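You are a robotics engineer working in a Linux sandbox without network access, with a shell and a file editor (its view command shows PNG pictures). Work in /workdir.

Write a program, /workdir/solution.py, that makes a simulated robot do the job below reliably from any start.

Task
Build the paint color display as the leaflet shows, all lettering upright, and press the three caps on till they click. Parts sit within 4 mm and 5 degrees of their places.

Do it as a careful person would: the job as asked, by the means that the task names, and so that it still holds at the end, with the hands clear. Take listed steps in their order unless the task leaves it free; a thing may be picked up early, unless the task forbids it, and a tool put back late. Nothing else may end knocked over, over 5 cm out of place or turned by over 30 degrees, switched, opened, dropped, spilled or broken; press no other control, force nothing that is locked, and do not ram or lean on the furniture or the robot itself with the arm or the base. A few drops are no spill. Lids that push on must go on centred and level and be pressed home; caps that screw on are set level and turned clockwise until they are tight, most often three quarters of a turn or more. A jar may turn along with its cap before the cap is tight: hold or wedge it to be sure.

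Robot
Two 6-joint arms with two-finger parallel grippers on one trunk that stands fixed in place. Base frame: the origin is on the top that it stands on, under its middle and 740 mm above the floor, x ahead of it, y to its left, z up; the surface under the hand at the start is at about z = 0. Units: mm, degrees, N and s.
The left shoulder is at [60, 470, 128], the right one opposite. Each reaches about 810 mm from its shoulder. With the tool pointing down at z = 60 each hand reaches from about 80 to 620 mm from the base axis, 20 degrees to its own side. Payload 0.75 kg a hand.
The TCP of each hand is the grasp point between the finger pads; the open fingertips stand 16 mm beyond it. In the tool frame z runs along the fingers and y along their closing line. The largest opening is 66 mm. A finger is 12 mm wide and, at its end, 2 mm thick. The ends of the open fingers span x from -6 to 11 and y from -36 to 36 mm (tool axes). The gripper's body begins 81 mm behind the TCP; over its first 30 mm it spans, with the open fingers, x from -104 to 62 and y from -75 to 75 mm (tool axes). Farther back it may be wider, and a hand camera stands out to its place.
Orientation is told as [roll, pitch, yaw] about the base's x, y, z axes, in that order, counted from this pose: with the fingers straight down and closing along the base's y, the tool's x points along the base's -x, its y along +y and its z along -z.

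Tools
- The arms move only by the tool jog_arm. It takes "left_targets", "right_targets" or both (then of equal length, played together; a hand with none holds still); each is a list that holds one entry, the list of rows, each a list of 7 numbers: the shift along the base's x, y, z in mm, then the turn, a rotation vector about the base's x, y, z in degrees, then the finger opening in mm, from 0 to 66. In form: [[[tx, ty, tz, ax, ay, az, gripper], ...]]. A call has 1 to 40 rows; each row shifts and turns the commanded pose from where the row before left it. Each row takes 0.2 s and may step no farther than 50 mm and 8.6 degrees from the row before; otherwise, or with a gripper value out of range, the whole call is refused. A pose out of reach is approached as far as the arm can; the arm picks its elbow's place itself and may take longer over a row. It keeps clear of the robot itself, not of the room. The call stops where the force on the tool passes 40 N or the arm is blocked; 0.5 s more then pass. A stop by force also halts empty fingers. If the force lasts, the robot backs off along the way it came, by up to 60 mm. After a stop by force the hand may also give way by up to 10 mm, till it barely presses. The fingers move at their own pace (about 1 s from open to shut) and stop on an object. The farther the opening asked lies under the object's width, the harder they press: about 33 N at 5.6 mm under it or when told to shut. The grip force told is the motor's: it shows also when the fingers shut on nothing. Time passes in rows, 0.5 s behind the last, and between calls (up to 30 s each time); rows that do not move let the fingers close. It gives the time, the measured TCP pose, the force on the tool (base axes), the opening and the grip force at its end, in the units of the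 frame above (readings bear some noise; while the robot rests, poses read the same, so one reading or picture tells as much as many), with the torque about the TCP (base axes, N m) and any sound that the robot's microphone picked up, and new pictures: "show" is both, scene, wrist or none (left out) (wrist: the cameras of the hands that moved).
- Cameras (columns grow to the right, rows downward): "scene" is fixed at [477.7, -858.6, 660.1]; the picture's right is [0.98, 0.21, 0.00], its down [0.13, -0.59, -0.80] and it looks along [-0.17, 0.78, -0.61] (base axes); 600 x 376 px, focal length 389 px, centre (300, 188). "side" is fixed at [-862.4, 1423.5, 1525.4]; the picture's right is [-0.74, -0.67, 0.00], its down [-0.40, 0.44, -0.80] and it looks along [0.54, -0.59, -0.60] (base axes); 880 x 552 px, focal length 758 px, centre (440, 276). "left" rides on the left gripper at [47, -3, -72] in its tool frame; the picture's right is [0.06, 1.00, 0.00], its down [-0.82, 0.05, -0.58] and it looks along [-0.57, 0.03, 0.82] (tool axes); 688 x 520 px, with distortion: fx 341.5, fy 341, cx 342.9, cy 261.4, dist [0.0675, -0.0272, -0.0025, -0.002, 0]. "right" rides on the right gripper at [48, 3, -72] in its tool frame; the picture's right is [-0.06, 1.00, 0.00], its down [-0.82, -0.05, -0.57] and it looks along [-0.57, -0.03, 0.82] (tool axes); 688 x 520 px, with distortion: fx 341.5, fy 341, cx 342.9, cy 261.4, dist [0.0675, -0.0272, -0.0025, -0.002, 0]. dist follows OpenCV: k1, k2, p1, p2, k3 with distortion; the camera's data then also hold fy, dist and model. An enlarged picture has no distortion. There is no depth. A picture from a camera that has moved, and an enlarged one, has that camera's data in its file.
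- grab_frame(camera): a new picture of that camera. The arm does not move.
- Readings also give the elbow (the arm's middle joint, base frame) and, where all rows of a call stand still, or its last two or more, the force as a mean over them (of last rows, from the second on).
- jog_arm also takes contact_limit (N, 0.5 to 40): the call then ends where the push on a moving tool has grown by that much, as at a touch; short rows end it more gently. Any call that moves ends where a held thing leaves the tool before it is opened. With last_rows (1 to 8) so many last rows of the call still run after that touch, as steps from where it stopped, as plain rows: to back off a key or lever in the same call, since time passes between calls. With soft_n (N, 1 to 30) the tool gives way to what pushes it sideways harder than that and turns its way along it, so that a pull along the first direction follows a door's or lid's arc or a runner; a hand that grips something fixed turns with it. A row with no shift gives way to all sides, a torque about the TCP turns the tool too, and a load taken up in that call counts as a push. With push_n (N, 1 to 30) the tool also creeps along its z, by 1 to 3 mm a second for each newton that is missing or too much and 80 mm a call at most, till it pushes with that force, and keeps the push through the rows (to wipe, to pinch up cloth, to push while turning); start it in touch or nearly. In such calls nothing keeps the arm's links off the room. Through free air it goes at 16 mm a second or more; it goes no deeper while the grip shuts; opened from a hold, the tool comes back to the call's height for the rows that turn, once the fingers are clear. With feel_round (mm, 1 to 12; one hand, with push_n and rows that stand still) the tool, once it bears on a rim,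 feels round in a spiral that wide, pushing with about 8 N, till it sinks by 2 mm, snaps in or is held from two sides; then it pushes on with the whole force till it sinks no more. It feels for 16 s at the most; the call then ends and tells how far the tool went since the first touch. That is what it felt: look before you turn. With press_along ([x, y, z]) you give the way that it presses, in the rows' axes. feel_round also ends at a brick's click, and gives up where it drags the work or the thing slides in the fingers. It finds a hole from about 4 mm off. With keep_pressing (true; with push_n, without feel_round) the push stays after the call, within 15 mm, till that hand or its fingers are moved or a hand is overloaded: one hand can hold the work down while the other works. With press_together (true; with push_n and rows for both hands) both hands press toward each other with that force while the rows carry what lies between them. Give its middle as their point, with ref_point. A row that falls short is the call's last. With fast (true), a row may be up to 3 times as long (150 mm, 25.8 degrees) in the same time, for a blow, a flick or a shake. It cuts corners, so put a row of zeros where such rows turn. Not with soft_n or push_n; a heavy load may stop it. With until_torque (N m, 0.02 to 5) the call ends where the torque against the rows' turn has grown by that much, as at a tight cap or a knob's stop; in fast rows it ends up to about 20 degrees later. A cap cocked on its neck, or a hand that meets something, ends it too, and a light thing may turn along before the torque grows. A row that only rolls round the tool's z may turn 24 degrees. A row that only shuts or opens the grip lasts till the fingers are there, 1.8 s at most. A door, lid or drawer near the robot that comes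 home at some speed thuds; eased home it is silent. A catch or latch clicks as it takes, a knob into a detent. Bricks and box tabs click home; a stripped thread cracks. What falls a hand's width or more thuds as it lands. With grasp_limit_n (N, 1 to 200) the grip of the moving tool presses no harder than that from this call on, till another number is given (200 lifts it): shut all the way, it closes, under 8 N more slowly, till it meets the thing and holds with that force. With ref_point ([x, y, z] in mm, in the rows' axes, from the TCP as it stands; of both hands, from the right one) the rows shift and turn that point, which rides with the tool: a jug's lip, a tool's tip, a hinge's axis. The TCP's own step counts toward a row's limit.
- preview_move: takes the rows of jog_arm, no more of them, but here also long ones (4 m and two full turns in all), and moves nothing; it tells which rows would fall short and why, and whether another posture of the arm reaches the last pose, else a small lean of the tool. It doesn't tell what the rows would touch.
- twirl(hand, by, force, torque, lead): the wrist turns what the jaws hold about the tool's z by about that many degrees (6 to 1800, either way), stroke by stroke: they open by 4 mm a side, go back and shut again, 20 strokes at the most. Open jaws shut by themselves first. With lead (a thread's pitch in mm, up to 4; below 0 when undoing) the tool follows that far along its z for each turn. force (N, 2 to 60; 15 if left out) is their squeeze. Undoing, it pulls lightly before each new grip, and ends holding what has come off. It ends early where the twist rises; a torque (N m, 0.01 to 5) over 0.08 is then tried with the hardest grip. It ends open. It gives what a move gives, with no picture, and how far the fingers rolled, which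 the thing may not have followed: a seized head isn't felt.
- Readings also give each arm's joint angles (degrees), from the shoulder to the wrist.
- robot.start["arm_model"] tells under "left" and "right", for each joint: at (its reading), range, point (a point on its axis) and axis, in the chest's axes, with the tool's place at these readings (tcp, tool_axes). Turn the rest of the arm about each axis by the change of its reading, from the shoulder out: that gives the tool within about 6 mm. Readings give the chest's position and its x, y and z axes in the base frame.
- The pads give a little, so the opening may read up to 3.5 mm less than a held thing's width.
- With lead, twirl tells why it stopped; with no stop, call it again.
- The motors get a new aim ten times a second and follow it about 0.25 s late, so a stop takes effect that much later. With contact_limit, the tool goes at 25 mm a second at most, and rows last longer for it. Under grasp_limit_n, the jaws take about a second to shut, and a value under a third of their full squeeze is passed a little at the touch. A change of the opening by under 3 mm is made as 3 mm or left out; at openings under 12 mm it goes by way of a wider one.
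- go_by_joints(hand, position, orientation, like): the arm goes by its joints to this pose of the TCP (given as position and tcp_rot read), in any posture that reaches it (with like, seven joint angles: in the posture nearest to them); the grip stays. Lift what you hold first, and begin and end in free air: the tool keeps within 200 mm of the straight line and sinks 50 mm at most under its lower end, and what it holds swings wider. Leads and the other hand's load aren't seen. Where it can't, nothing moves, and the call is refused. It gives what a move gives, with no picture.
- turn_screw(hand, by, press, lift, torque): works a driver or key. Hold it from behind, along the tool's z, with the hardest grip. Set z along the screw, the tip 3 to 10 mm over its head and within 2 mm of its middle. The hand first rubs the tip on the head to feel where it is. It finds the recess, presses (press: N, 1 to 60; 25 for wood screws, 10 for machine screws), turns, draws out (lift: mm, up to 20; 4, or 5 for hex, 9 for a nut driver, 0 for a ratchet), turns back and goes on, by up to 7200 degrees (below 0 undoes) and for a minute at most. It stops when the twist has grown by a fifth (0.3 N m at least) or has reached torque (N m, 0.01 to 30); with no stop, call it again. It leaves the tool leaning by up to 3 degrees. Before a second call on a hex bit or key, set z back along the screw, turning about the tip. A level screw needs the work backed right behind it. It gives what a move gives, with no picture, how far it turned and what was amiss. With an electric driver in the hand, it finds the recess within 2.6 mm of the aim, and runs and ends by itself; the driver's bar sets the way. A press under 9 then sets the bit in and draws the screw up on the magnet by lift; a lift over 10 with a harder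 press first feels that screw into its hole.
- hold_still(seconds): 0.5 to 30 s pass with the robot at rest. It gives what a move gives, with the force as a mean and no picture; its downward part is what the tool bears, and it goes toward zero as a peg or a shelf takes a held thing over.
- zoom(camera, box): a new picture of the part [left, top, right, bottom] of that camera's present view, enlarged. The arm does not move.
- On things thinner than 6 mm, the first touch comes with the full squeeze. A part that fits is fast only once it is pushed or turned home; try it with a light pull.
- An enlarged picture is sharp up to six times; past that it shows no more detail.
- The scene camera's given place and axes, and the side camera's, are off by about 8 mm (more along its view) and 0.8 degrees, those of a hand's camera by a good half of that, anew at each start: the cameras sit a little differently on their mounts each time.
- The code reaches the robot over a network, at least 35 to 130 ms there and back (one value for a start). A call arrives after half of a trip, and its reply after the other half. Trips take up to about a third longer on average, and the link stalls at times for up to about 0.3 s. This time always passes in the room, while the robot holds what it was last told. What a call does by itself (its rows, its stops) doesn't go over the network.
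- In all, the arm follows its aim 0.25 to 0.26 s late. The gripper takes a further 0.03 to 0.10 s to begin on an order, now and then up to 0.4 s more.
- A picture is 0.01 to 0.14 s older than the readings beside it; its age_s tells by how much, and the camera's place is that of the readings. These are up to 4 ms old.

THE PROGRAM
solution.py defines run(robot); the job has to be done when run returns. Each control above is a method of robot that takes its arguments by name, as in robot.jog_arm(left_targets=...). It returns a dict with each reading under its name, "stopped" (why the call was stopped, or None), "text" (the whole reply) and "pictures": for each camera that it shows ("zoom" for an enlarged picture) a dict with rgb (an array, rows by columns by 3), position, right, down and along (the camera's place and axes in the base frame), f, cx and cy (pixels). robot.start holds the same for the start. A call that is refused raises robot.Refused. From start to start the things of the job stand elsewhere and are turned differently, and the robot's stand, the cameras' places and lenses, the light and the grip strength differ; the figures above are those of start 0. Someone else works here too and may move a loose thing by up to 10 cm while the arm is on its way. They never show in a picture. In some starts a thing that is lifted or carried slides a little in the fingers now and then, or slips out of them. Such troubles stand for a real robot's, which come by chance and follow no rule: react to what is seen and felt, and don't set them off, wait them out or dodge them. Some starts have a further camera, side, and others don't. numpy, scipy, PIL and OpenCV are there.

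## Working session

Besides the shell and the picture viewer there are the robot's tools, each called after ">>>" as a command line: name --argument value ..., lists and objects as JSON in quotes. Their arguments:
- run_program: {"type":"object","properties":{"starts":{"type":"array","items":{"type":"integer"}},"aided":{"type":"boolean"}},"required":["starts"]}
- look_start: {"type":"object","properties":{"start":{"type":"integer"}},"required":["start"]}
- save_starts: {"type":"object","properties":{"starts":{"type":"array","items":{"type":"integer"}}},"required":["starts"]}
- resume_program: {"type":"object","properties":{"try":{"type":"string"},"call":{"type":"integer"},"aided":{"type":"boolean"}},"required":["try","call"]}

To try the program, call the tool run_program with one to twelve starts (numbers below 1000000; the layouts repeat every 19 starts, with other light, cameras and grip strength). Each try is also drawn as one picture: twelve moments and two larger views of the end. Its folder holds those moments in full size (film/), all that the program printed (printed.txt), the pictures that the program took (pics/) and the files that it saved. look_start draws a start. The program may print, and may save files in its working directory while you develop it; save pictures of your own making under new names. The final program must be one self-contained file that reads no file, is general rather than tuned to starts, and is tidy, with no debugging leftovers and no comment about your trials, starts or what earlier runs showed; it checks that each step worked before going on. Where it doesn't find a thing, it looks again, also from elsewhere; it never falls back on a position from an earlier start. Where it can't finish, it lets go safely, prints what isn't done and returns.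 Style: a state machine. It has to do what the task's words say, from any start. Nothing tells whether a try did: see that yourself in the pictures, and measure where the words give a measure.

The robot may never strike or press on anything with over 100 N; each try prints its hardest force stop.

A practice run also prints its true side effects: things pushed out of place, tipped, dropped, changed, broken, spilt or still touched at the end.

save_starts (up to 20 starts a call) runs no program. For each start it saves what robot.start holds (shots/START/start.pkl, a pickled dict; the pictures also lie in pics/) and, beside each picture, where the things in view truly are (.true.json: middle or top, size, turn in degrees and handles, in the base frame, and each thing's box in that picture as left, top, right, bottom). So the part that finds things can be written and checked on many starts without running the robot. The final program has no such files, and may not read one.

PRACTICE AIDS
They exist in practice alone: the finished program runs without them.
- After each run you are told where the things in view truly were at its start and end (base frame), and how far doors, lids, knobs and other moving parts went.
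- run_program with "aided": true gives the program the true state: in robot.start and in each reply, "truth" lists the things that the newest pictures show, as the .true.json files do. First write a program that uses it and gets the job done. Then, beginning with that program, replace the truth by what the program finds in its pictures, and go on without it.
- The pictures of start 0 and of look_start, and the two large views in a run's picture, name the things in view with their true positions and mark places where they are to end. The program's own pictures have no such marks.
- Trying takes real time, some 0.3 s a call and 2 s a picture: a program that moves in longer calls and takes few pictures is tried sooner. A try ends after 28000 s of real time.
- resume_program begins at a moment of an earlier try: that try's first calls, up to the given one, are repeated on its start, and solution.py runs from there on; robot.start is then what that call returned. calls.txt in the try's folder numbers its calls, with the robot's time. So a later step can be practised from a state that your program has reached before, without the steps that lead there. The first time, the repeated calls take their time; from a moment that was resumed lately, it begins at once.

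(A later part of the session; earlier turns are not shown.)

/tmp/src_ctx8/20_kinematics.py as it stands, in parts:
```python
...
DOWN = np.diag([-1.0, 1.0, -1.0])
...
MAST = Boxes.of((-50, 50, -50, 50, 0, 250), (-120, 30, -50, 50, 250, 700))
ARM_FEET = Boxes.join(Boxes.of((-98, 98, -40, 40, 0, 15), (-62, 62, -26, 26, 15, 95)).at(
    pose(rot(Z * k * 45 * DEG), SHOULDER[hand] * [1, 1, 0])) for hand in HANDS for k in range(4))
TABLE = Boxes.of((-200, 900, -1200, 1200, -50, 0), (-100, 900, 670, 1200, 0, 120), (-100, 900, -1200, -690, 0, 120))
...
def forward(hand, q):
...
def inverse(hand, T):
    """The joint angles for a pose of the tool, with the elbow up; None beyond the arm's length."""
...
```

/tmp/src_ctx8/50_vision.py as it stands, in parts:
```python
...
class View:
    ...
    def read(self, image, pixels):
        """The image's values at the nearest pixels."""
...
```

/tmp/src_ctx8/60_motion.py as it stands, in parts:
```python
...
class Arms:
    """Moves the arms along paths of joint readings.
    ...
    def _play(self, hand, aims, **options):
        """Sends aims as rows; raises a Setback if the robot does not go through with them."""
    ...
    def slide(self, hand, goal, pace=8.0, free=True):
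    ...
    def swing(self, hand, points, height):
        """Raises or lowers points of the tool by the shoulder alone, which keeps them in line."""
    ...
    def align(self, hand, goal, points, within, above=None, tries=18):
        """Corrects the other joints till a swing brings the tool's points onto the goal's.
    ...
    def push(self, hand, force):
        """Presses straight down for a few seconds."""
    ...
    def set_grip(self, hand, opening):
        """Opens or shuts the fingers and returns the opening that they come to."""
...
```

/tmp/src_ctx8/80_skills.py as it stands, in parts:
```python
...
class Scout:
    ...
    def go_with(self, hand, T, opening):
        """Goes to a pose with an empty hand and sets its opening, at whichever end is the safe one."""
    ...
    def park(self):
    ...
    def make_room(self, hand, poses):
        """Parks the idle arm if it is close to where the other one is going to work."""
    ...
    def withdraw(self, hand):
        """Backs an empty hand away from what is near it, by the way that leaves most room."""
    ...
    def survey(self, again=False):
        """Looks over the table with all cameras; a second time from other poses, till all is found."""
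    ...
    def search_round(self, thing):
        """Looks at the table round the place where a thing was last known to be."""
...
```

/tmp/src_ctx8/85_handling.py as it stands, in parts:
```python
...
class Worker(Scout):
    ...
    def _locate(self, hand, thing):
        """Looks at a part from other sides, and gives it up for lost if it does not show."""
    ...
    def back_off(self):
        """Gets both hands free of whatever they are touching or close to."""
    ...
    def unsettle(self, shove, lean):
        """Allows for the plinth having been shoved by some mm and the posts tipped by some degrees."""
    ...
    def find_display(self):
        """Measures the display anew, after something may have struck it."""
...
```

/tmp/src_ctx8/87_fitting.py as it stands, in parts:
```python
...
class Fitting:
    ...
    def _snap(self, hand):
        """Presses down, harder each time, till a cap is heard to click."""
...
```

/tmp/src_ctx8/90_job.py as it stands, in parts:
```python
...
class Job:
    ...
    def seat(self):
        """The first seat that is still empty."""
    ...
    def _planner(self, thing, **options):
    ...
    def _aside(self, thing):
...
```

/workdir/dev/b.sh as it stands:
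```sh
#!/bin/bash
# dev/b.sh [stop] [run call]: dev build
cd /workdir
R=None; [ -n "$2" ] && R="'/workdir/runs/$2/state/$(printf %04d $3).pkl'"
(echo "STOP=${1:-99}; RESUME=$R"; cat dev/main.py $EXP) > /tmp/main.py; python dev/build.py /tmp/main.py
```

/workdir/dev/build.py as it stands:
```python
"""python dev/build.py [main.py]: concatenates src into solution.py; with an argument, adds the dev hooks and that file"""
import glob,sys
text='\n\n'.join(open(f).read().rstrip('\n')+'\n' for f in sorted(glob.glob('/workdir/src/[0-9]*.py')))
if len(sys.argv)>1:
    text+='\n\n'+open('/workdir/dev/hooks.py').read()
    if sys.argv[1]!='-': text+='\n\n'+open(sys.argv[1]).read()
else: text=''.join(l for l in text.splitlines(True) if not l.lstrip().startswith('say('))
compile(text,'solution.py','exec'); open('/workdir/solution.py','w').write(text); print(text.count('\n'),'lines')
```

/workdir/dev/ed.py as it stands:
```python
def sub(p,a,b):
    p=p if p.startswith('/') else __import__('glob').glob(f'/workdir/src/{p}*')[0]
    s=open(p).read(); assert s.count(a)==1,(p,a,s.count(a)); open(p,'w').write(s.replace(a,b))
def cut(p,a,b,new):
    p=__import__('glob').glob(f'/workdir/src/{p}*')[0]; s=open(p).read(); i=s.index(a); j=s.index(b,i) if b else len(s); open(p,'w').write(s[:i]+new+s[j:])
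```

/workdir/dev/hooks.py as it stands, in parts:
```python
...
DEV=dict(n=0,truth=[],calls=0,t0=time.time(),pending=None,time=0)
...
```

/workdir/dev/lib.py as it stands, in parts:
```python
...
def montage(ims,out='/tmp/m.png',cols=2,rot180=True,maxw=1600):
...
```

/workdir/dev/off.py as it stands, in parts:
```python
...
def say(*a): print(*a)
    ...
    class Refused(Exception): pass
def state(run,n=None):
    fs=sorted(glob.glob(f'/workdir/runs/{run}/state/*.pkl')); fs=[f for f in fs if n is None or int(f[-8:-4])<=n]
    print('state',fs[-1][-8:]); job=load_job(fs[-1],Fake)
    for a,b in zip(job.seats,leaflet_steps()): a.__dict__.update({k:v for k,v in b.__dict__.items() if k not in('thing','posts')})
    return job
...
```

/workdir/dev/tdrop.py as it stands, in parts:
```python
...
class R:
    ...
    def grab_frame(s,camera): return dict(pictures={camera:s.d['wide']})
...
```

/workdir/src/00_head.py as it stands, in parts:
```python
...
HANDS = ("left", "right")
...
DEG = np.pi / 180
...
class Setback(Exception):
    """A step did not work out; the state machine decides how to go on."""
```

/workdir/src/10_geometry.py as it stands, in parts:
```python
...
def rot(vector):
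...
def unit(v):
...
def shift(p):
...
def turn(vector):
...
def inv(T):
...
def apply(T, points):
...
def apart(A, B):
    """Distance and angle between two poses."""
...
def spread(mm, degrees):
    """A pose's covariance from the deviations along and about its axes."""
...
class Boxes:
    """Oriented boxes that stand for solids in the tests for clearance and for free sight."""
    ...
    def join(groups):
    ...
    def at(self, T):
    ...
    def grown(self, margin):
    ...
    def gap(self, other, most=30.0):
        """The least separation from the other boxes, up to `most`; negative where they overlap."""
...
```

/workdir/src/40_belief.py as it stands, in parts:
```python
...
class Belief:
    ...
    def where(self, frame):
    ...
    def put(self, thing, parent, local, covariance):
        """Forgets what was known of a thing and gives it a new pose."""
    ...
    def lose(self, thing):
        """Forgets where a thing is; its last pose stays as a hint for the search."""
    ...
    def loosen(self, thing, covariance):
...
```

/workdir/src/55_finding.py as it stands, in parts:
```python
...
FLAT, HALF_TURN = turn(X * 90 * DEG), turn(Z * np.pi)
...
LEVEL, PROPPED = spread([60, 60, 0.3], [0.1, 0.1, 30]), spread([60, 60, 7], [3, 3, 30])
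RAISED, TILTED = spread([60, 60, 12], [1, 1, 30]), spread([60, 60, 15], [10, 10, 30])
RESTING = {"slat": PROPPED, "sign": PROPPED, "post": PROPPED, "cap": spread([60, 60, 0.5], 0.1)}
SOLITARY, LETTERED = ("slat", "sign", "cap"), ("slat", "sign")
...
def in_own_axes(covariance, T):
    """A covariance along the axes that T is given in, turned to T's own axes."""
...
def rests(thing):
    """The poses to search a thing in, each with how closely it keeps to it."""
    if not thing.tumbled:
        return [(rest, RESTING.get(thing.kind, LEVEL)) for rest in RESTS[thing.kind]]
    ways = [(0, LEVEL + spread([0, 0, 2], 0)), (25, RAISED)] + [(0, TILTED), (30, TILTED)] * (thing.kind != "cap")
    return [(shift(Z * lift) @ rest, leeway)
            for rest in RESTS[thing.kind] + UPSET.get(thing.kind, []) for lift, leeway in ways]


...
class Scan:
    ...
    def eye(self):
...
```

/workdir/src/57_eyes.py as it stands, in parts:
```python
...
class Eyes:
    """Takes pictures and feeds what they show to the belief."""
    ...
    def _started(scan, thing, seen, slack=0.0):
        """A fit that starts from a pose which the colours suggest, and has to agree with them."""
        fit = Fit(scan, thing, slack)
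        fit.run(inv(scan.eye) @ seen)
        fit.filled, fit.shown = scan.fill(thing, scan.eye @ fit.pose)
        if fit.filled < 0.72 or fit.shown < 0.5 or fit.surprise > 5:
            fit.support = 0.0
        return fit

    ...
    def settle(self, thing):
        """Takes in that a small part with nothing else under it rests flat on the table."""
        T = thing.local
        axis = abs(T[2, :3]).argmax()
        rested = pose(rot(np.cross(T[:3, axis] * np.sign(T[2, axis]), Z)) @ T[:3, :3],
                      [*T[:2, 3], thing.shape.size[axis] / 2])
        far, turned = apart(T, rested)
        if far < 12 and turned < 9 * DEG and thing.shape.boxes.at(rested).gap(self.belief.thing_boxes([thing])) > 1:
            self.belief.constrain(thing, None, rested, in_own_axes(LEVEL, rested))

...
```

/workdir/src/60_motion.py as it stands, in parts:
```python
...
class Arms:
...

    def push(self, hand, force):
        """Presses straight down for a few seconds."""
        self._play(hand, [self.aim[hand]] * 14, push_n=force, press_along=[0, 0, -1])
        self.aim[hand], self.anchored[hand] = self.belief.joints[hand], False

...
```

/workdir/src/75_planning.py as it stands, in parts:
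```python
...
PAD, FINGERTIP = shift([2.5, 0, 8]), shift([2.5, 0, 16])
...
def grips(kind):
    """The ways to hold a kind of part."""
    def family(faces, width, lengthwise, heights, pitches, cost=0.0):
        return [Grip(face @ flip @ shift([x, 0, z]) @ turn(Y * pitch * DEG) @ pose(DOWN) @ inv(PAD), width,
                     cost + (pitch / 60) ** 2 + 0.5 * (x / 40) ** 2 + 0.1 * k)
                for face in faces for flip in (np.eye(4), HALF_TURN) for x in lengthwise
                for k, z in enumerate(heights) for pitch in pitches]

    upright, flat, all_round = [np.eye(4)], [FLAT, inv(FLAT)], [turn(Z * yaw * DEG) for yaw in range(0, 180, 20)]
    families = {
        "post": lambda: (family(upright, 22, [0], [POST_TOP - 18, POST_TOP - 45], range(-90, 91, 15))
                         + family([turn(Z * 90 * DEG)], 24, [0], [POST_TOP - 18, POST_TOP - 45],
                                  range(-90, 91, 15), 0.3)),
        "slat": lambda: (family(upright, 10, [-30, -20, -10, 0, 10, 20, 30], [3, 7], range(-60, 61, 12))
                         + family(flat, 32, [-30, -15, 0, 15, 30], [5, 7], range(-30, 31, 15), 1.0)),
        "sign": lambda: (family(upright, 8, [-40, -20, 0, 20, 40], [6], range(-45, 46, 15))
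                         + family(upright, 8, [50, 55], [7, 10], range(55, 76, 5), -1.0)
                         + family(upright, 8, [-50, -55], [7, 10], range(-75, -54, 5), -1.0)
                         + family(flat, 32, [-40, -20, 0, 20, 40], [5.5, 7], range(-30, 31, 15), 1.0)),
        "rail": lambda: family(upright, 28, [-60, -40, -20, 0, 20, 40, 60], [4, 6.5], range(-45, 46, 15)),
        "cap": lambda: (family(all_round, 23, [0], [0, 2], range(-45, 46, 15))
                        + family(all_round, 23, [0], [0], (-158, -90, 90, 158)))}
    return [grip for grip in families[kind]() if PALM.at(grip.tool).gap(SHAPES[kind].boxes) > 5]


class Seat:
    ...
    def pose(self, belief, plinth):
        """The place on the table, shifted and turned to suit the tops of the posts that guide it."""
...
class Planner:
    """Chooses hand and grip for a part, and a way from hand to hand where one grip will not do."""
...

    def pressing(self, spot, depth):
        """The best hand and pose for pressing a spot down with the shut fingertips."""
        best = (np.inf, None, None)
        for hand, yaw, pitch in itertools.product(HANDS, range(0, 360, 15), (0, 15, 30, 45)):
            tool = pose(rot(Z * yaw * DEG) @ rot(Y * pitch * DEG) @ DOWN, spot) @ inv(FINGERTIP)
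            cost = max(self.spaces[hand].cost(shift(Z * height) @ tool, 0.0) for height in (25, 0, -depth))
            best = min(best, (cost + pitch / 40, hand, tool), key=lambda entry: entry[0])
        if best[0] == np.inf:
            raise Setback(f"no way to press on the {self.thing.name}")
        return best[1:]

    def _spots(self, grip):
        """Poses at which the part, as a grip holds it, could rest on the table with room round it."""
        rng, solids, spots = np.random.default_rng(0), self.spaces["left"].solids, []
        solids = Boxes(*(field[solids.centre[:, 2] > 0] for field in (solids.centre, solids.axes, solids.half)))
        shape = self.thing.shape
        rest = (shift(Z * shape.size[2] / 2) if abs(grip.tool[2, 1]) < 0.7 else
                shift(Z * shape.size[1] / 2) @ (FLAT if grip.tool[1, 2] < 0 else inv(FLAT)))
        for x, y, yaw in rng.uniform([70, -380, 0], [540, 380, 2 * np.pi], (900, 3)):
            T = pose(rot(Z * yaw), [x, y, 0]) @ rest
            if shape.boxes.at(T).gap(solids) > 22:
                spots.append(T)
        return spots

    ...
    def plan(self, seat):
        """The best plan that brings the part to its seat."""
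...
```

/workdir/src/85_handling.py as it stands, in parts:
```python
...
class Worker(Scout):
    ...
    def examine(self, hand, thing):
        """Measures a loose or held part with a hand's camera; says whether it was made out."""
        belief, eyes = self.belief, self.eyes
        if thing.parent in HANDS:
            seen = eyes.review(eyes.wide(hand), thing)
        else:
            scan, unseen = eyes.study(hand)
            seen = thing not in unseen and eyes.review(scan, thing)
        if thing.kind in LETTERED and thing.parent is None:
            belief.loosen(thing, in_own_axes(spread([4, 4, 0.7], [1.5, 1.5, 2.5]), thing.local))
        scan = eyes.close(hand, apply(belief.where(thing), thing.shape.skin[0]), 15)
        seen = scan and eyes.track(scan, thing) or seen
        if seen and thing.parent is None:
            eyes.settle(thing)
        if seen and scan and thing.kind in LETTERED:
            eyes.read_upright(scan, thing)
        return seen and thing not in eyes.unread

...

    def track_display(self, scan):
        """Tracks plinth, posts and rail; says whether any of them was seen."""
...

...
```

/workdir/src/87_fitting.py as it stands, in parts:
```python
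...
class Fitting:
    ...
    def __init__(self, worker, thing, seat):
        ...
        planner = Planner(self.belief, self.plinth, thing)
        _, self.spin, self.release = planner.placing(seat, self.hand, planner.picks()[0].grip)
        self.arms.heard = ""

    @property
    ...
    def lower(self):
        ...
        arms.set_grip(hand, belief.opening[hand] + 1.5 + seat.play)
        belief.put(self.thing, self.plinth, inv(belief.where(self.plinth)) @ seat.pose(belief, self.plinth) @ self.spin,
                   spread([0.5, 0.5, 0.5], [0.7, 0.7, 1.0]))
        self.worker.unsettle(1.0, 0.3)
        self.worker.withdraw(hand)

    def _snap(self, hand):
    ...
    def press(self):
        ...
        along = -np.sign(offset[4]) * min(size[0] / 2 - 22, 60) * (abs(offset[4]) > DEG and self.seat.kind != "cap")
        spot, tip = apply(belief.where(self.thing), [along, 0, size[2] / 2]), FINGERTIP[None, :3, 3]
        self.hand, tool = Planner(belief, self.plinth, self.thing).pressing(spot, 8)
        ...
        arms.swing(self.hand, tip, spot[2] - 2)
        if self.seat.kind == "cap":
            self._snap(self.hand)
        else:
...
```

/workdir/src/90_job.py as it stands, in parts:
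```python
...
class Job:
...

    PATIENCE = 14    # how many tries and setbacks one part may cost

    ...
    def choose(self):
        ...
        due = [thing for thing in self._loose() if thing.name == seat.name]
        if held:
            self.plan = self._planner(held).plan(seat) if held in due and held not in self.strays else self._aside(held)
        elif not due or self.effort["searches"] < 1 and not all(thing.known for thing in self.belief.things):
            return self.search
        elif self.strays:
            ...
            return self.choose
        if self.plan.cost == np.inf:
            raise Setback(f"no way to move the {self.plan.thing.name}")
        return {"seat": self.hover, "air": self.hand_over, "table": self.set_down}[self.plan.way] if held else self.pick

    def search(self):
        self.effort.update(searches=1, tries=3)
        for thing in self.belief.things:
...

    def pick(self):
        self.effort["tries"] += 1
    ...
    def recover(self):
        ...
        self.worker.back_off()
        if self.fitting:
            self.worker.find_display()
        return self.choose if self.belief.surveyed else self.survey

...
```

```bash
cd /workdir; cat > /tmp/e.py <<'EOF'
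exec(open('/workdir/dev/ed.py').read())
sub('55','''RESTING = {"slat": PROPPED, "sign": PROPPED, "post": PROPPED, "cap": spread([60, 60, 0.5], 0.1)}''',
'''RESTING = {"slat": PROPPED, "sign": PROPPED, "post": PROPPED, "cap": spread([60, 60, 0.5], 0.1)}''')
sub('55','''    ways = [(0, LEVEL + spread([0, 0, 2], 0)), (25, RAISED)]''','''    ways = [(0, spread([60, 60, 2], [0.1, 0.1, 30])), (25, RAISED)]''')
# more grips
sub('75','''                         + family(flat, 32, [-30, -15, 0, 15, 30], [5, 7], range(-30, 31, 15), 1.0)),''',
'''                         + family(flat, 32, [-30, -15, 0, 15, 30], [5, 7], range(-30, 31, 15), 1.0)
                         + family(reversed_, 10, [-25, 0, 25], [6], (-30, 0, 30), 2.0)),''')
sub('75','''                         + family(flat, 32, [-40, -20, 0, 20, 40], [5.5, 7], range(-30, 31, 15), 1.0)),''',
'''                         + family(flat, 32, [-40, -20, 0, 20, 40], [5.5, 7], range(-30, 31, 15), 1.0)
                         + family(reversed_, 8, [-35, 0, 35], [6], (-30, 0, 30), 2.0)),''')
sub('75','''        "rail": lambda: family(upright, 28, [-60, -40, -20, 0, 20, 40, 60], [4, 6.5], range(-45, 46, 15)),''',
'''        "rail": lambda: (family(upright, 28, [-60, -40, -20, 0, 20, 40, 60], [4, 6.5], range(-45, 46, 15))
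                         + family(flat, 12, [-50, 0, 50], [4], (-30, 0, 30), 2.0)),''')
sub('75','''    upright, flat, all_round = [np.eye(4)], [FLAT, inv(FLAT)], [turn(Z * yaw * DEG) for yaw in range(0, 180, 20)]
''','''    upright, flat, upturned = [np.eye(4)], [FLAT, inv(FLAT)], [turn(Y * np.pi)]
    all_round = [turn(Z * yaw * DEG) for yaw in range(0, 180, 20)]
''')
s=open('/workdir/src/75_planning.py').read().replace('reversed_','upturned'); open('/workdir/src/75_planning.py','w').write(s)
cut('75','    def pressing','    def _spots','''    def touching(self, spot, steps):
        """The best hand and pose for the shut fingertips to touch a spot from above and go on by some steps."""
        best = (np.inf, None, None)
        for hand, yaw, pitch in itertools.product(HANDS, range(0, 360, 15), (0, 15, 30, 45)):
            tool = pose(rot(Z * yaw * DEG) @ rot(Y * pitch * DEG) @ DOWN, spot) @ inv(FINGERTIP)
            cost = max(self.spaces[hand].cost(shift(step) @ tool, 0.0) for step in (25 * Z, 0 * Z, *steps))
            best = min(best, (cost + pitch / 40, hand, tool), key=lambda entry: entry[0])
        if best[0] == np.inf:
            raise Setback(f"no way to touch the {self.thing.name}")
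        return best[1:]

    def way_clear(self):
        """The level shift that takes the part out to where there is most room round it."""
        boxes, solids = self.thing.shape.boxes.at(self.belief.where(self.thing)), self._obstacles()

        def worth(step):
            gaps = np.array([boxes.at(shift(step * share)).gap(solids, 45) for share in (0, 0.2, 0.4, 0.7, 1)])
            return gaps[-1] + 10 * min(gaps.min() - min(gaps[0], 0), 0) - 0.15 * np.linalg.norm(step)

        steps = [rot(Z * angle * DEG) @ X * far for angle in range(0, 360, 15) for far in (30, 50, 75, 100)]
        return max((step for step in steps if (abs(boxes.centre[0] + step - [300, 0, 0]) < [240, 520, 200]).all()),
                   key=worth, default=unit(-boxes.centre[0] * [1, 1, 0]) * 80)

    def _obstacles(self):
        """All that stands on the table."""
        solids = self.spaces["left"].solids
        return Boxes(*(field[solids.centre[:, 2] > 0] for field in (solids.centre, solids.axes, solids.half)))

''')
sub('75','''        rng, solids, spots = np.random.default_rng(0), self.spaces["left"].solids, []
        solids = Boxes(*(field[solids.centre[:, 2] > 0] for field in (solids.centre, solids.axes, solids.half)))
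        shape = self.thing.shape
''','''        rng, solids, shape, spots = np.random.default_rng(0), self._obstacles(), self.thing.shape, []
''')
sub('60','''    def push(self, hand, force):
        """Presses straight down for a few seconds."""
        self._play(hand, [self.aim[hand]] * 14, push_n=force, press_along=[0, 0, -1])
''','''    def push(self, hand, force, step=0 * Z):
        """Presses straight down for a few seconds, and then draws the tool along by a level step."""
        aims, T = [self.aim[hand]] * 14, forward(hand, self.aim[hand])
        aims += [inverse(hand, shift(step * share) @ T) for share in np.linspace(0, 1, int(np.linalg.norm(step) / 4))]
        self._play(hand, aims, push_n=force, press_along=[0, 0, -1])
''')
sub('85','''    def track_display(''','''    def touch(self, thing, spot, steps):
        """Sets the shut fingertips on a spot on top of a part, with room for some steps; gives the hand."""
        arms, tip = self.arms, FINGERTIP[None, :3, 3]
        hand, tool = Planner(self.belief, self.plinth, thing).touching(spot, steps)
        self.make_room(hand, [tool])
        self.go_with(hand, shift(Z * 25) @ tool, 0.0)
        arms.slide(hand, shift(Z * 9) @ tool, 5)
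        arms.align(hand, tool, tip, 0.8, 8)
        arms.swing(hand, tip, spot[2] - 2)
        return hand

    def drag(self, thing):
        """Draws a part out of a corner, with the fingertips on its top."""
        T, step = self.belief.where(thing), Planner(self.belief, self.plinth, thing).way_clear()
        top = T[:3, 3] + Z * (thing.shape.size / 2 / (abs(T[2, :3]) + 1e-9)).min()
        hand = self.touch(thing, top, [step / 2, step])
        self.belief.lose(thing)
        thing.local = shift(step) @ T
        self.arms.push(hand, 3, step)
        self.withdraw(hand)

    def track_display(''')
cut('87','        spot, tip = apply(belief.where(self.thing), [along','        if self.seat.kind == "cap":\n            self._snap(self.hand)','''        self.hand = self.worker.touch(self.thing, apply(belief.where(self.thing), [along, 0, size[2] / 2]), [-8 * Z])
''')
sub('87','''        belief.put(self.thing, self.plinth, inv(belief.where(self.plinth)) @ seat.pose(belief, self.plinth) @ self.spin,
                   spread([0.5, 0.5, 0.5], [0.7, 0.7, 1.0]))
        self.worker.unsettle(1.0, 0.3)
        self.worker.withdraw(hand)
''','''        self.leave()
        self.worker.withdraw(hand)

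    def leave(self):
        """Takes it that the part has left the fingers for its seat."""
        T = inv(self.belief.where(self.plinth)) @ self.seat.pose(self.belief, self.plinth) @ self.spin
        self.belief.put(self.thing, self.plinth, T, spread([0.5, 0.5, 0.5], [0.7, 0.7, 1.0]))
        self.worker.unsettle(1.0, 0.3)
        self.left = True
''')
sub('87','''        self.arms.heard = ""
''','''        self.arms.heard, self.left = "", False
''')
sub('90','''        if self.fitting:
            self.worker.find_display()
''','''        fitting = self.fitting
        if fitting:
            self.worker.find_display()
            near = np.linalg.norm((self.belief.where(fitting.thing) - fitting.seat.pose(self.belief, self.plinth))[:2, 3])
            if not (fitting.thing.known or fitting.left) and near < 10:
                fitting.leave()    # it may have fallen into its guides
                return self.check
''')
sub('90','''        if held:
            self.plan = self._planner(held).plan(seat) if held in due and held not in self.strays else self._aside(held)
''','''        if held:
            self.plan = self._planner(held).plan(seat) if held in due and held not in self.strays else None
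            self.plan = self.plan if self.plan and self.plan.cost < np.inf else self._aside(held)
''')
sub('90','''        if self.plan.cost == np.inf:
            raise Setback(f"no way to move the {self.plan.thing.name}")
        return {"seat": self.hover, "air": self.hand_over, "table": self.set_down}[self.plan.way] if held else self.pick
''','''        if self.plan.cost < np.inf:
            return {"seat": self.hover, "air": self.hand_over, "table": self.set_down}[self.plan.way] if held else self.pick
        if self.plan.thing.parent is None:
            return self.drag
        raise Setback(f"no way to move the {self.plan.thing.name}")
''')
sub('90','''    def pick(self):''','''    def drag(self):
        self.effort["tries"] += 1
        self.worker.drag(self.plan.thing)
        return self.choose

    def pick(self):''')
sub('90','self.effort.update(searches=1, tries=3)','self.effort.update(searches=1, tries=2)')
sub('90','PATIENCE = 14','PATIENCE = 20')
sub('85','''        if thing.kind in LETTERED and thing.parent is None:
            belief.loosen(thing, in_own_axes(spread([4, 4, 0.7], [1.5, 1.5, 2.5]), thing.local))
''','''        if thing.tumbled:
            belief.loosen(thing, spread(2.5, 4))
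        elif thing.kind in LETTERED and thing.parent is None:
            belief.loosen(thing, in_own_axes(spread([4, 4, 0.7], [1.5, 1.5, 2.5]), thing.local))
''')
EOF
python /tmp/e.py; cat src/20*
```

```text
# ---------------------------------------------------------------------------- the arms' build
# Joints: yaw, shoulder, elbow, forearm roll, wrist pitch, tool roll.

SHOULDER = {hand: np.array([60.0, 470.0 * SIDE[hand], 128.1]) for hand in HANDS}
UPPER_ARM, BEND, FOREARM, HAND = 305.9, 11.216 * DEG, 299.83, 199.8
JOINT_LOW = np.array([-120, -85, 22, -165, 14, -170]) * DEG
JOINT_HIGH = np.array([120, 66, 165, 165, 120, 170]) * DEG
DOWN = np.diag([-1.0, 1.0, -1.0])

PALM = Boxes.of((-19, 24, -75, 75, -106, -81), (24, 32, -75, 75, -106, -98), (24, 63, -9, 9, -96, -72),
                (-104, 24, -26, 26, -150, -106), (-45, -19, -24, 24, -106, -90), (-35, 35, -38, 38, -215, -140))
FINGER = ((-3, 9, 0, 4, 8, 16), (-6, 12, 0, 7, 0, 8), (-9, 14, 0, 10, -10, 0), (-12, 17, 0.5, 13, -20, -10),
          (-20, 25, 1, 22, -40, -20), (-26, 30, 2, 27, -58, -40), (-21, 26, 2, 27.5, -81, -58))
UPPER_BOX = Boxes.of((-30, 30, -45, 45, 90, UPPER_ARM + 30))
FORE_BOX = Boxes.of((-30, 30, -42, 42, -30, FOREARM + 10))
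MAST = Boxes.of((-50, 50, -50, 50, 0, 250), (-120, 30, -50, 50, 250, 700))
ARM_FEET = Boxes.join(Boxes.of((-98, 98, -40, 40, 0, 15), (-62, 62, -26, 26, 15, 95)).at(
    pose(rot(Z * k * 45 * DEG), SHOULDER[hand] * [1, 1, 0])) for hand in HANDS for k in range(4))

TABLE = Boxes.of((-200, 900, -1200, 1200, -50, 0), (-100, 900, 670, 1200, 0, 120), (-100, 900, -1200, -690, 0, 120))


def links(hand, q):
    """The poses of upper arm, forearm and tool, and each joint's axis with a point on it."""
    base = rot(Z * q[0])
    upper = pose(base @ rot(Y * (q[1] + BEND)), SHOULDER[hand])
    fore = pose(base @ rot(Y * (q[1] + q[2])), apply(upper, Z * UPPER_ARM))
    wrist = apply(fore, Z * FOREARM)
    rolled = fore[:3, :3] @ rot(Z * q[3])
    R = rolled @ rot(Y * q[4]) @ rot(Z * q[5])
    axes = np.array([Z, base[:, 1], base[:, 1], fore[:3, 2], rolled[:, 1], R[:, 2]])
    points = np.array([SHOULDER[hand], SHOULDER[hand], fore[:3, 3], wrist, wrist, wrist])
    return upper, fore, pose(R, wrist + HAND * R[:, 2]), axes, points


def forward(hand, q):
    return links(hand, q)[2]


def inverse(hand, T):
    """The joint angles for a pose of the tool, with the elbow up; None beyond the arm's length."""
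    wrist = T[:3, 3] - HAND * T[:3, 2] - SHOULDER[hand]
    cosine = (wrist @ wrist - UPPER_ARM ** 2 - FOREARM ** 2) / (2 * UPPER_ARM * FOREARM)
    if abs(cosine) > 1:
        return None
    fold = np.arccos(cosine)
    yaw = np.arctan2(wrist[1], wrist[0])
    lean = (np.arctan2(np.hypot(*wrist[:2]), wrist[2])
            - np.arctan2(FOREARM * np.sin(fold), UPPER_ARM + FOREARM * cosine))
    M = (rot(Z * yaw) @ rot(Y * (lean + fold))).T @ T[:3, :3]
    return np.array([yaw, lean - BEND, fold + BEND, np.arctan2(M[1, 2], M[0, 2]),
                     np.arccos(np.clip(M[2, 2], -1, 1)), np.arctan2(M[2, 1], -M[2, 0])])


def joint_room(q):
    """How far the joints are from the ends of the ranges in use; negative beyond them."""
    return -1.0 if q is None else min((q - JOINT_LOW).min(), (JOINT_HIGH - q).min())


def strain(q):
    """How awkward a posture is, with the elbow counting most; infinite beyond the ranges in use."""
    if joint_room(q) < 0:
        return np.inf
    lack = np.maximum(1 - np.minimum(q - JOINT_LOW, JOINT_HIGH - q) / ([15, 10, 38, 15, 15, 15] * np.array(DEG)), 0)
    return lack ** 2 @ [1, 1, 3, 1, 1, 1]


@functools.lru_cache(256)
def finger_boxes(opening):
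    g = opening / 2
    return Boxes.of(*[(x0, x1, s * (g + y0), s * (g + y1), z0, z1)
                      for s in (1, -1) for x0, x1, y0, y1, z0, z1 in FINGER])


@functools.lru_cache(256)
def gripper_boxes(opening):
    return Boxes.join([finger_boxes(opening), PALM])


def read_tool(reading, hand):
    roll, pitch, yaw = np.radians(reading[hand + "_tcp_rot"])
    return pose(rot(Z * yaw) @ rot(Y * pitch) @ rot(X * roll) @ DOWN, reading[hand + "_position"])


def read_joints(reading, hand):
    """The joint angles that agree best with their rounded readings and with the tool's."""
    q = np.radians(reading[hand + "_joint angles"])[[0, 1, 3, 4, 5, 6]]
    q[[0, 3, 5]] *= -SIDE[hand]
    _, _, tool, axes, points = links(hand, q)
    T, scale = read_tool(reading, hand), 0.6 * DEG
    J = np.c_[np.cross(axes, tool[:3, 3] - points) * scale, axes].T
    miss = np.r_[(T[:3, 3] - tool[:3, 3]) * scale, unrot(T[:3, :3] @ tool[:3, :3].T)]
    return q + np.linalg.solve(J.T @ J + np.eye(6), J.T @ miss)


def read_camera(picture):
    U, _, V = np.linalg.svd(np.array([picture["right"], picture["down"], picture["along"]]).T)
    return pose(U @ V, picture["position"])
```

```bash
cd /workdir; cat > /tmp/e.py <<'EOF'
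exec(open('/workdir/dev/ed.py').read())
sub('75','''        boxes, solids = self.thing.shape.boxes.at(self.belief.where(self.thing)), self._obstacles()

''','''        boxes, solids = self.thing.shape.boxes.at(self.belief.where(self.thing)), self._obstacles()
        if boxes.gap(solids) < -7:
            raise Setback(f"no way to move the {self.thing.name}")

''')
sub('85','''        T, step = self.belief.where(thing), Planner(self.belief, self.plinth, thing).way_clear()
''','''        before = self.belief.where(thing)
        self._locate("left" if before[1, 3] > 0 else "right", thing)
        T, step = self.belief.where(thing), Planner(self.belief, self.plinth, thing).way_clear()
        if apart(before, T)[0] > 12:
            return
''')
EOF
python /tmp/e.py
cat >> dev/main.py <<'EOF'
_sweep0=Arms.sweep
def _sweep(self,hand,corners,pace):
    held=[t for t in self.belief.things if t.parent==hand]
    rng=DEV.setdefault('rng',np.random.default_rng(int(os.getcwd().split('start')[1].split('_')[0])+DEV['calls']))
    if held and DROPP and not getattr(held[0],'dropped',0) and rng.uniform()<DROPP:
        held[0].dropped=1; here=self.belief.joints[hand]; k=int(rng.integers(len(corners))); a=([here]+list(corners))[k]
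        _sweep0(self,hand,list(corners[:k])+[a+rng.uniform(.1,1)*(corners[k]-a)],pace)
        say('DROP',held[0].name,np.round(self.belief.where(held[0])[:3,3])); self.set_grip(hand,50.); self.robot.hold_still(seconds=1); self.set_grip(hand,0.)
        self.aim[hand],self.anchored[hand]=self.belief.joints[hand],False; raise Setback('test drop')
    _sweep0(self,hand,corners,pace)
Arms.sweep=_sweep
_disc0=Eyes.discover
def _disc(self,scan,thing):
    r=_disc0(self,scan,thing)
    if r and thing.tumbled:
        T=self.belief.where(thing); t=min(DEV['truth'],key=lambda t:np.linalg.norm(t['centre']-T[:3,3]),default=None)
        say('REFOUND',thing.name,np.round(T[:3,3]),f"t{np.degrees(np.arccos(np.clip(T[2,2],-1,1))):.0f}",'nearest',t and (t['name'],t['centre'],t.get('tilt')))
    return r
Eyes.discover=_disc
EOF
sed -i 's/RESUME=\$R"/RESUME=$R; DROPP=${DROPP:-0}"/' dev/b.sh
sed -i "s/def state(run,n=None):/def state(run,n=None):\n    Frame.tumbled=False/" dev/off.py
cat > /tmp/exp.py <<'EOF'
def experiment(job):
    w=job.worker; b=job.belief; job.survey()
    def tr(thing):
        job.robot.grab_frame(camera='scene'); p=b.where(thing)[:3,3]; key={'sign':'sign','cap':'cap'}.get(thing.kind,thing.name)
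        t=min([t for t in DEV['truth'] if key in t['name']],key=lambda t:np.linalg.norm(t['centre']-p),default=None); return t and (t['centre'],t['yaw'],t.get('tilt'))
    for thing in [t for t in w.parts if t.known and t.kind in LETTERED and abs(t.local[2,2])<.5][:3]+[w.parts[-1]]:
        try:
            say('BEFORE',thing.name,np.round(b.where(thing)[:3,3]),tr(thing)); w.drag(thing); say('AIM',np.round(b.where(thing)[:3,3])); w.search_round(thing); say('AFTER',thing.known,np.round(b.where(thing)[:3,3]),tr(thing))
        except Setback as e: print(e); w.back_off()
    w.park()
EOF
EXP=/tmp/exp.py dev/b.sh
```

```text
2682 lines
```

>>> run_program --starts '[54,65]' --aided true

```text
start 54: the program ran to its end; ended at 168 s after 102 calls; force stops 0; side effects: none; picture: runs/035_start54/film.png
truly, at the start (base frame, mm): display plinth middle [349.0, -6.0, 17.0], turned -76.0 degrees; title sign middle [189.0, -26.0, 4.0], turned -102.0 degrees; top rail middle [177.0, 71.0, 6.0], turned -122.0 degrees; grooved post middle [327.0, -207.0, 93.0], turned -84.0 degrees; grooved post middle [334.0, -273.0, 93.0], turned -84.0 degrees; grooved post middle [340.0, -338.0, 93.0], turned -84.0 degrees; red sample slat middle [284.0, 266.0, 22.0], turned -90.0 degrees; orange sample slat middle [326.0, 374.0, 22.0], turned -90.0 degrees; yellow sample slat middle [471.0, 310.0, 16.0], turned 37.0 degrees; white sample slat middle [294.0, 493.0, 16.0], turned -42.0 degrees; black sample slat middle [505.0, 404.0, 16.0], turned 149.0 degrees; blue sample slat middle [467.0, 86.0, 16.0], turned -101.0 degrees; green sample slat middle [173.0, 341.0, 16.0], turned 51.0 degrees; pink sample slat middle [72.0, 217.0, 16.0], turned 159.0 degrees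; china post cap middle [181.0, -236.0, 12.0], turned -26.0 degrees; china post cap middle [330.0, -465.0, 12.0], turned -47.0 degrees
truly, at the end (base frame, mm): display plinth middle [349.0, -6.0, 17.0], turned -76.0 degrees; title sign middle [189.0, -26.0, 4.0], turned -102.0 degrees; top rail middle [177.0, 71.0, 6.0], turned -122.0 degrees; grooved post middle [327.0, -207.0, 93.0], turned -84.0 degrees; grooved post middle [334.0, -273.0, 93.0], turned -84.0 degrees; grooved post middle [340.0, -338.0, 93.0], turned -84.0 degrees; red sample slat middle [284.0, 266.0, 22.0], turned -90.0 degrees; orange sample slat middle [326.0, 374.0, 22.0], turned -90.0 degrees; yellow sample slat middle [471.0, 310.0, 16.0], turned 37.0 degrees; white sample slat middle [294.0, 493.0, 16.0], turned -42.0 degrees; black sample slat middle [505.0, 404.0, 16.0], turned 149.0 degrees; blue sample slat middle [467.0, 86.0, 16.0], turned -101.0 degrees; green sample slat middle [173.0, 341.0, 16.0], turned 51.0 degrees; pink sample slat middle [72.0, 217.0, 16.0], turned 159.0 degrees; china post cap middle [181.0, -236.0, 12.0], turned -26.0 degrees; china post cap middle [352.0, -472.0, 11.0], turned -83.0 degrees

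start 65: the program ran to its end; ended at 177 s after 114 calls; force stops 0; side effects: none; picture: runs/035_start65/film.png
truly, at the start (base frame, mm): display plinth middle [432.0, 62.0, 17.0], turned -81.0 degrees; title sign middle [458.0, -109.0, 16.0], turned -7.0 degrees; top rail middle [180.0, 254.0, 6.0], turned -120.0 degrees; grooved post middle [414.0, -193.0, 93.0], turned -82.0 degrees; grooved post middle [422.0, -259.0, 93.0], turned -82.0 degrees; grooved post middle [431.0, -324.0, 93.0], turned -82.0 degrees; red sample slat middle [241.0, 16.0, 16.0], turned 143.0 degrees; orange sample slat middle [350.0, 519.0, 16.0], turned 9.0 degrees; yellow sample slat middle [472.0, 303.0, 16.0], turned 68.0 degrees; white sample slat middle [292.0, 424.0, 22.0], turned -90.0 degrees; black sample slat middle [418.0, 424.0, 22.0], turned -90.0 degrees; blue sample slat middle [208.0, 458.0, 16.0], turned -85.0 degrees; green sample slat middle [497.0, 418.0, 16.0], turned -92.0 degrees; pink sample slat middle [292.0, 316.0, 22.0], turned -90.0 degrees; china post cap middle [310.0, -23.0, 12.0], turned -171.0 degrees; china post cap middle [305.0, -385.0, 12.0], turned -56.0 degrees
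truly, at the end (base frame, mm): display plinth middle [432.0, 62.0, 17.0], turned -81.0 degrees; title sign middle [458.0, -109.0, 16.0], turned -7.0 degrees; top rail middle [180.0, 254.0, 6.0], turned -120.0 degrees; grooved post middle [414.0, -193.0, 93.0], turned -82.0 degrees; grooved post middle [422.0, -259.0, 93.0], turned -82.0 degrees; grooved post middle [431.0, -324.0, 93.0], turned -82.0 degrees; red sample slat middle [241.0, 16.0, 16.0], turned 143.0 degrees; orange sample slat middle [350.0, 519.0, 16.0], turned 9.0 degrees; yellow sample slat middle [472.0, 303.0, 16.0], turned 68.0 degrees; white sample slat middle [292.0, 424.0, 22.0], turned -90.0 degrees; black sample slat middle [418.0, 424.0, 22.0], turned -90.0 degrees; blue sample slat middle [208.0, 458.0, 16.0], turned -85.0 degrees; green sample slat middle [497.0, 418.0, 16.0], turned -92.0 degrees; pink sample slat middle [292.0, 316.0, 22.0], turned -90.0 degrees; china post cap middle [310.0, -23.0, 12.0], turned -171.0 degrees; china post cap middle [306.0, -364.0, 11.0], turned 9.0 degrees
```

```bash
cd /workdir; grep -hE 'BEFORE|AFTER|AIM|REFOUND|FOUND|Trace|Error|STOPPED|^[a-z]' runs/035_start*/printed.txt | cut -c1-200; grep -h 'sign' runs/035_start54/printed.txt | cut -c1-220 | head -20
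```

```text
[73 111s] BEFORE sign [192. -25.   5.] ([189.0, -26.0, 4.0], -102.0, 90)
[77 120s] AIM [183. -28.  -8.]
[78 120s] AFTER True [183. -28.  -8.] ([189.0, -26.0, 4.0], -102.0, 90)
[79 120s] BEFORE cap [ 333. -465.   11.] ([330.0, -465.0, 12.0], -47.0, 0)
[91 151s] AIM [ 363. -465.   11.]
[97 158s] REFOUND cap [ 356. -471.   12.] t90 nearest ('china post cap', [352.0, -472.0, 11.0], 90)
[98 158s] AFTER True [ 356. -471.   12.] ([352.0, -472.0, 11.0], -83.0, 90)
[77 112s] BEFORE black [ 149. -466.    6.] ([418.0, 424.0, 22.0], -90.0, 0)
the right arm stopped: right hand out of reach, approached as far as the arm can
[83 123s] BEFORE cap [ 307. -383.   11.] ([305.0, -385.0, 12.0], -56.0, 0)
[103 159s] AIM [ 300. -354.   11.]
[109 166s] REFOUND cap [ 308. -361.   12.] t90 nearest ('china post cap', [306.0, -364.0, 11.0], 90)
[110 166s] AFTER True [ 308. -361.   12.] ([306.0, -364.0, 11.0], 9.0, 90)
[11 18s]   pic10 right f1321 sign:0.95/0.4/8.8mm
[19 30s]   pic18 right f342 right:0.92/0.2 plinth:0.62/0.8/1.8mm holder:0.77/0.5/0.4mm post:0.74/1.3/0.8mm post:0.56/1.6/0.8mm sign:0.74/1.6/1.1mm cap:0.57/0.5/0.4mm
[31 48s]   pic28 right f342 right:0.93/0.1 holder:0.89/0.7/0.8mm leaflet:0.87/0.1/0.1mm post:0.73/2.3/0.8mm post:0.66/0.9/0.2mm post:0.49/1.4/0.4mm !sign:0.44/1.0/0.6mm cap:0.66/0.9/0.3mm sign:0.66/1.0/6.3mm
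[46 73s]   pic43 left f342 left:0.91/0.9 plinth:0.82/2.0/34.6mm holder:0.79/1.8/5.6mm leaflet:0.89/0.5/0.4mm sign:0.77/1.8/7.0mm blue:0.81/2.5/1.1mm green:0.74/1.5/2.3mm rail:0.63/0.2/12.1mm
[54 86s]   pic51 left f342 left:0.93/0.5 plinth:0.73/0.8/2.1mm tray:0.59/1.5/1.4mm holder:0.84/1.4/0.5mm post:0.60/1.5/0.5mm post:0.75/0.4/0.1mm sign:0.56/1.2/0.4mm red:0.74/2.2/4.3mm pink:0.50/2.4/2.7mm cap:0.63/0.4/0.2
[61 96s]   pic58 left f342 left:0.98/0.2 plinth:0.82/1.1/2.2mm tray:0.54/0.4/0.2mm leaflet:0.78/0.2/0.1mm sign:0.91/1.6/0.9mm !red:0.47/0.5/0.1mm black:0.77/2.2/2.5mm orange:0.84/1.0/0.2mm yellow:0.74/0.6/0.1mm green:0.8
[72 111s]   pic71 scene f393 plinth:0.88/1.1/16.9mm tray:0.56/1.5/2.3mm holder:0.81/1.5/6.2mm leaflet:0.72/0.3/0.3mm !post:0.42/0.8/1.4mm sign:0.81/0.6/1.1mm red:0.51/0.6/0.3mm black:0.72/0.7/0.6mm orange:0.52/0.2/0.1mm 
[73 111s] BEFORE sign [192. -25.   5.] ([189.0, -26.0, 4.0], -102.0, 90)
[76 120s]   pic72 side f701 plinth:0.73/0.8/11.8mm tray:0.56/1.4/7.2mm holder:0.87/1.0/0.5mm leaflet:0.77/0.5/0.4mm post:0.54/0.4/0.1mm post:0.48/0.4/0.1mm post:0.63/0.7/0.2mm sign:0.73/1.3/0.1mm black:0.81/1.1/0.9mm ora
[77 120s]   pic76 right f342 right:0.97/0.1 plinth:0.58/0.7/0.3mm !sign:0.46/0.8/0.5mm rail:0.79/1.3/1.0mm sign:0.61/1.7/13.5mm sign:0.61/0.2/0.4mm
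[82 131s]   pic77 right f875 sign:0.58/0.6/1.6mm
```

```bash
cd /workdir; grep -h 'black' runs/035_start65/printed.txt | sed -E 's/ !?(plinth|tray|holder|leaflet|post|cap|sign|rail|red|orange|blue|yellow|green|white|pink):[^ ]*//g' | cut -c1-120 | head -30; cat dev/ov.py
```

```text
[32 48s]   pic29 right f1503 black:0.62/0.6/5.0mm
[33 48s]   pic32 right f342 right:0.98/0.2 black:0.52/1.3/4.0mm
[76 112s]   pic75 side f748 black:0.62/1.0/1.1mm
[77 112s] BEFORE black [ 149. -466.    6.] ([418.0, 424.0, 22.0], -90.0, 0)
[81 119s]   pic80 right f342 right:0.97/0.1 black:0.80/2.0/3.3mm black:0.81/0.5/0.3mm
[87 131s]   pic81 right f894 !black:0.79/0.4/1.0mm
"""python dev/ov.py run n1 n2 ...: montage of overlays"""
exec(open('/workdir/dev/lib.py').read())
ims=[np.array(Image.open(f'/workdir/runs/{sys.argv[1]}/ov/{int(n):04d}.jpg')) for n in sys.argv[2:]]
montage(ims,cols=min(len(ims),2 if len(ims)<5 else 3),rot180=False,maxw=1500)
```

```bash
cd /workdir; cat > /tmp/t.py <<'EOF'
exec(open('/workdir/dev/lib.py').read())
ims=[np.array(Image.open(f'/workdir/runs/{r}/ov/{n:04d}.jpg')) for r,n in [('035_start65',29),('035_start65',80),('035_start54',76),('035_start54',77)]]
montage(ims,cols=2,rot180=False)
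EOF
python /tmp/t.py
```

```text
(no output)
```

View /tmp/m.png

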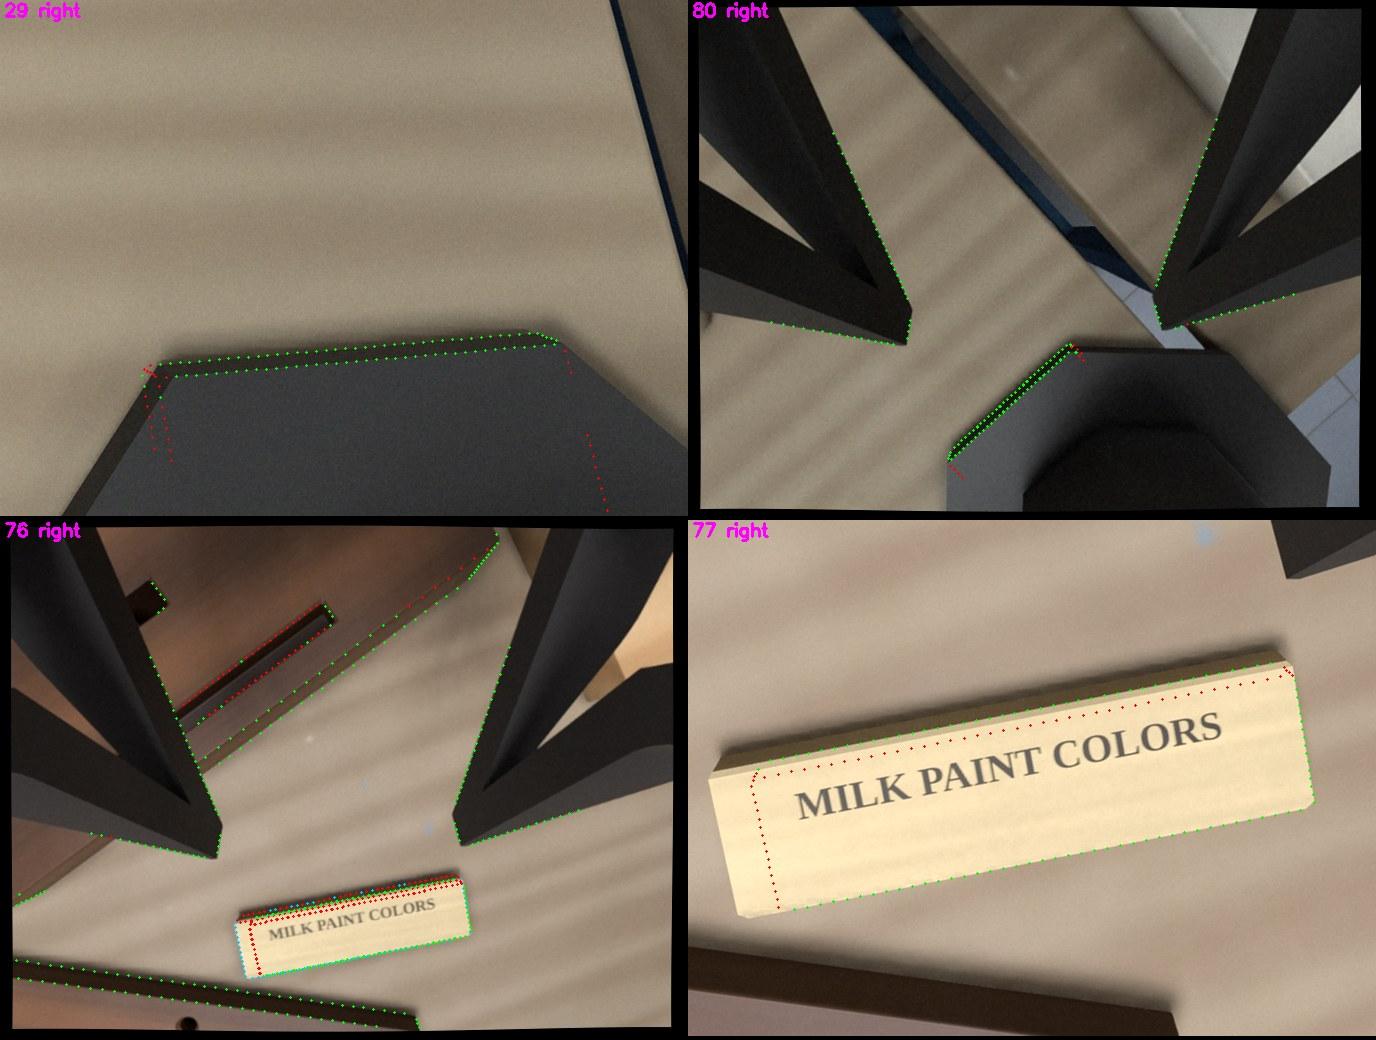

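```bash
cd /workdir; cat > /tmp/e.py <<'EOF'
exec(open('/workdir/dev/ed.py').read())
sub('57','''        if fit.filled < 0.72 or fit.shown < 0.5 or fit.surprise > 5:
            fit.support = 0.0
''','''        barred = Boxes.join([ARM_FEET.grown(30 * Z), MAST, *[TABLE] * scan.belief.surveyed])
        sunk = thing.kind in SOLITARY and thing.shape.boxes.at(scan.eye @ fit.pose).gap(barred) < -6
        if fit.filled < 0.72 or fit.shown < 0.5 or fit.surprise > 5 or sunk:
            fit.support = 0.0
''')
sub('57','if far < 12 and turned < 9 * DEG','if far < 15 and turned < 9 * DEG')
EOF
python /tmp/e.py; sed -i 's/\[:3\]+\[w.parts\[-1\]\]/*3/' /tmp/exp.py; EXP=/tmp/exp.py dev/b.sh
```

```text
2684 lines
```

>>> run_program --starts '[54]' --aided true

```text
start 54: the program ran to its end; ended at 234 s after 136 calls; force stops 0; side effects: none; picture: runs/036_start54/film.png
truly, at the start (base frame, mm): display plinth middle [349.0, -6.0, 17.0], turned -76.0 degrees; title sign middle [189.0, -26.0, 4.0], turned -102.0 degrees; top rail middle [177.0, 71.0, 6.0], turned -122.0 degrees; grooved post middle [327.0, -207.0, 93.0], turned -84.0 degrees; grooved post middle [334.0, -273.0, 93.0], turned -84.0 degrees; grooved post middle [340.0, -338.0, 93.0], turned -84.0 degrees; red sample slat middle [284.0, 266.0, 22.0], turned -90.0 degrees; orange sample slat middle [326.0, 374.0, 22.0], turned -90.0 degrees; yellow sample slat middle [471.0, 310.0, 16.0], turned 37.0 degrees; white sample slat middle [294.0, 493.0, 16.0], turned -42.0 degrees; black sample slat middle [505.0, 404.0, 16.0], turned 149.0 degrees; blue sample slat middle [467.0, 86.0, 16.0], turned -101.0 degrees; green sample slat middle [173.0, 341.0, 16.0], turned 51.0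 degrees; pink sample slat middle [72.0, 217.0, 16.0], turned 159.0 degrees; china post cap middle [181.0, -236.0, 12.0], turned -26.0 degrees; china post cap middle [330.0, -465.0, 12.0], turned -47.0 degrees
truly, at the end (base frame, mm): display plinth middle [349.0, -6.0, 17.0], turned -76.0 degrees; title sign middle [207.0, -80.0, 4.0], turned -102.0 degrees; top rail middle [177.0, 71.0, 6.0], turned -122.0 degrees; grooved post middle [327.0, -207.0, 93.0], turned -84.0 degrees; grooved post middle [334.0, -273.0, 93.0], turned -84.0 degrees; grooved post middle [340.0, -338.0, 93.0], turned -84.0 degrees; red sample slat middle [284.0, 266.0, 22.0], turned -90.0 degrees; orange sample slat middle [326.0, 374.0, 22.0], turned -90.0 degrees; yellow sample slat middle [471.0, 310.0, 16.0], turned 37.0 degrees; white sample slat middle [294.0, 493.0, 16.0], turned -42.0 degrees; black sample slat middle [505.0, 404.0, 16.0], turned 149.0 degrees; blue sample slat middle [467.0, 86.0, 16.0], turned -101.0 degrees; green sample slat middle [173.0, 341.0, 16.0], turned 51.0 degrees; pink sample slat middle [72.0, 217.0, 16.0], turned 159.0 degrees; china post cap middle [181.0, -236.0, 12.0], turned -26.0 degrees; china post cap middle [330.0, -465.0, 12.0], turned -47.0 degrees
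```

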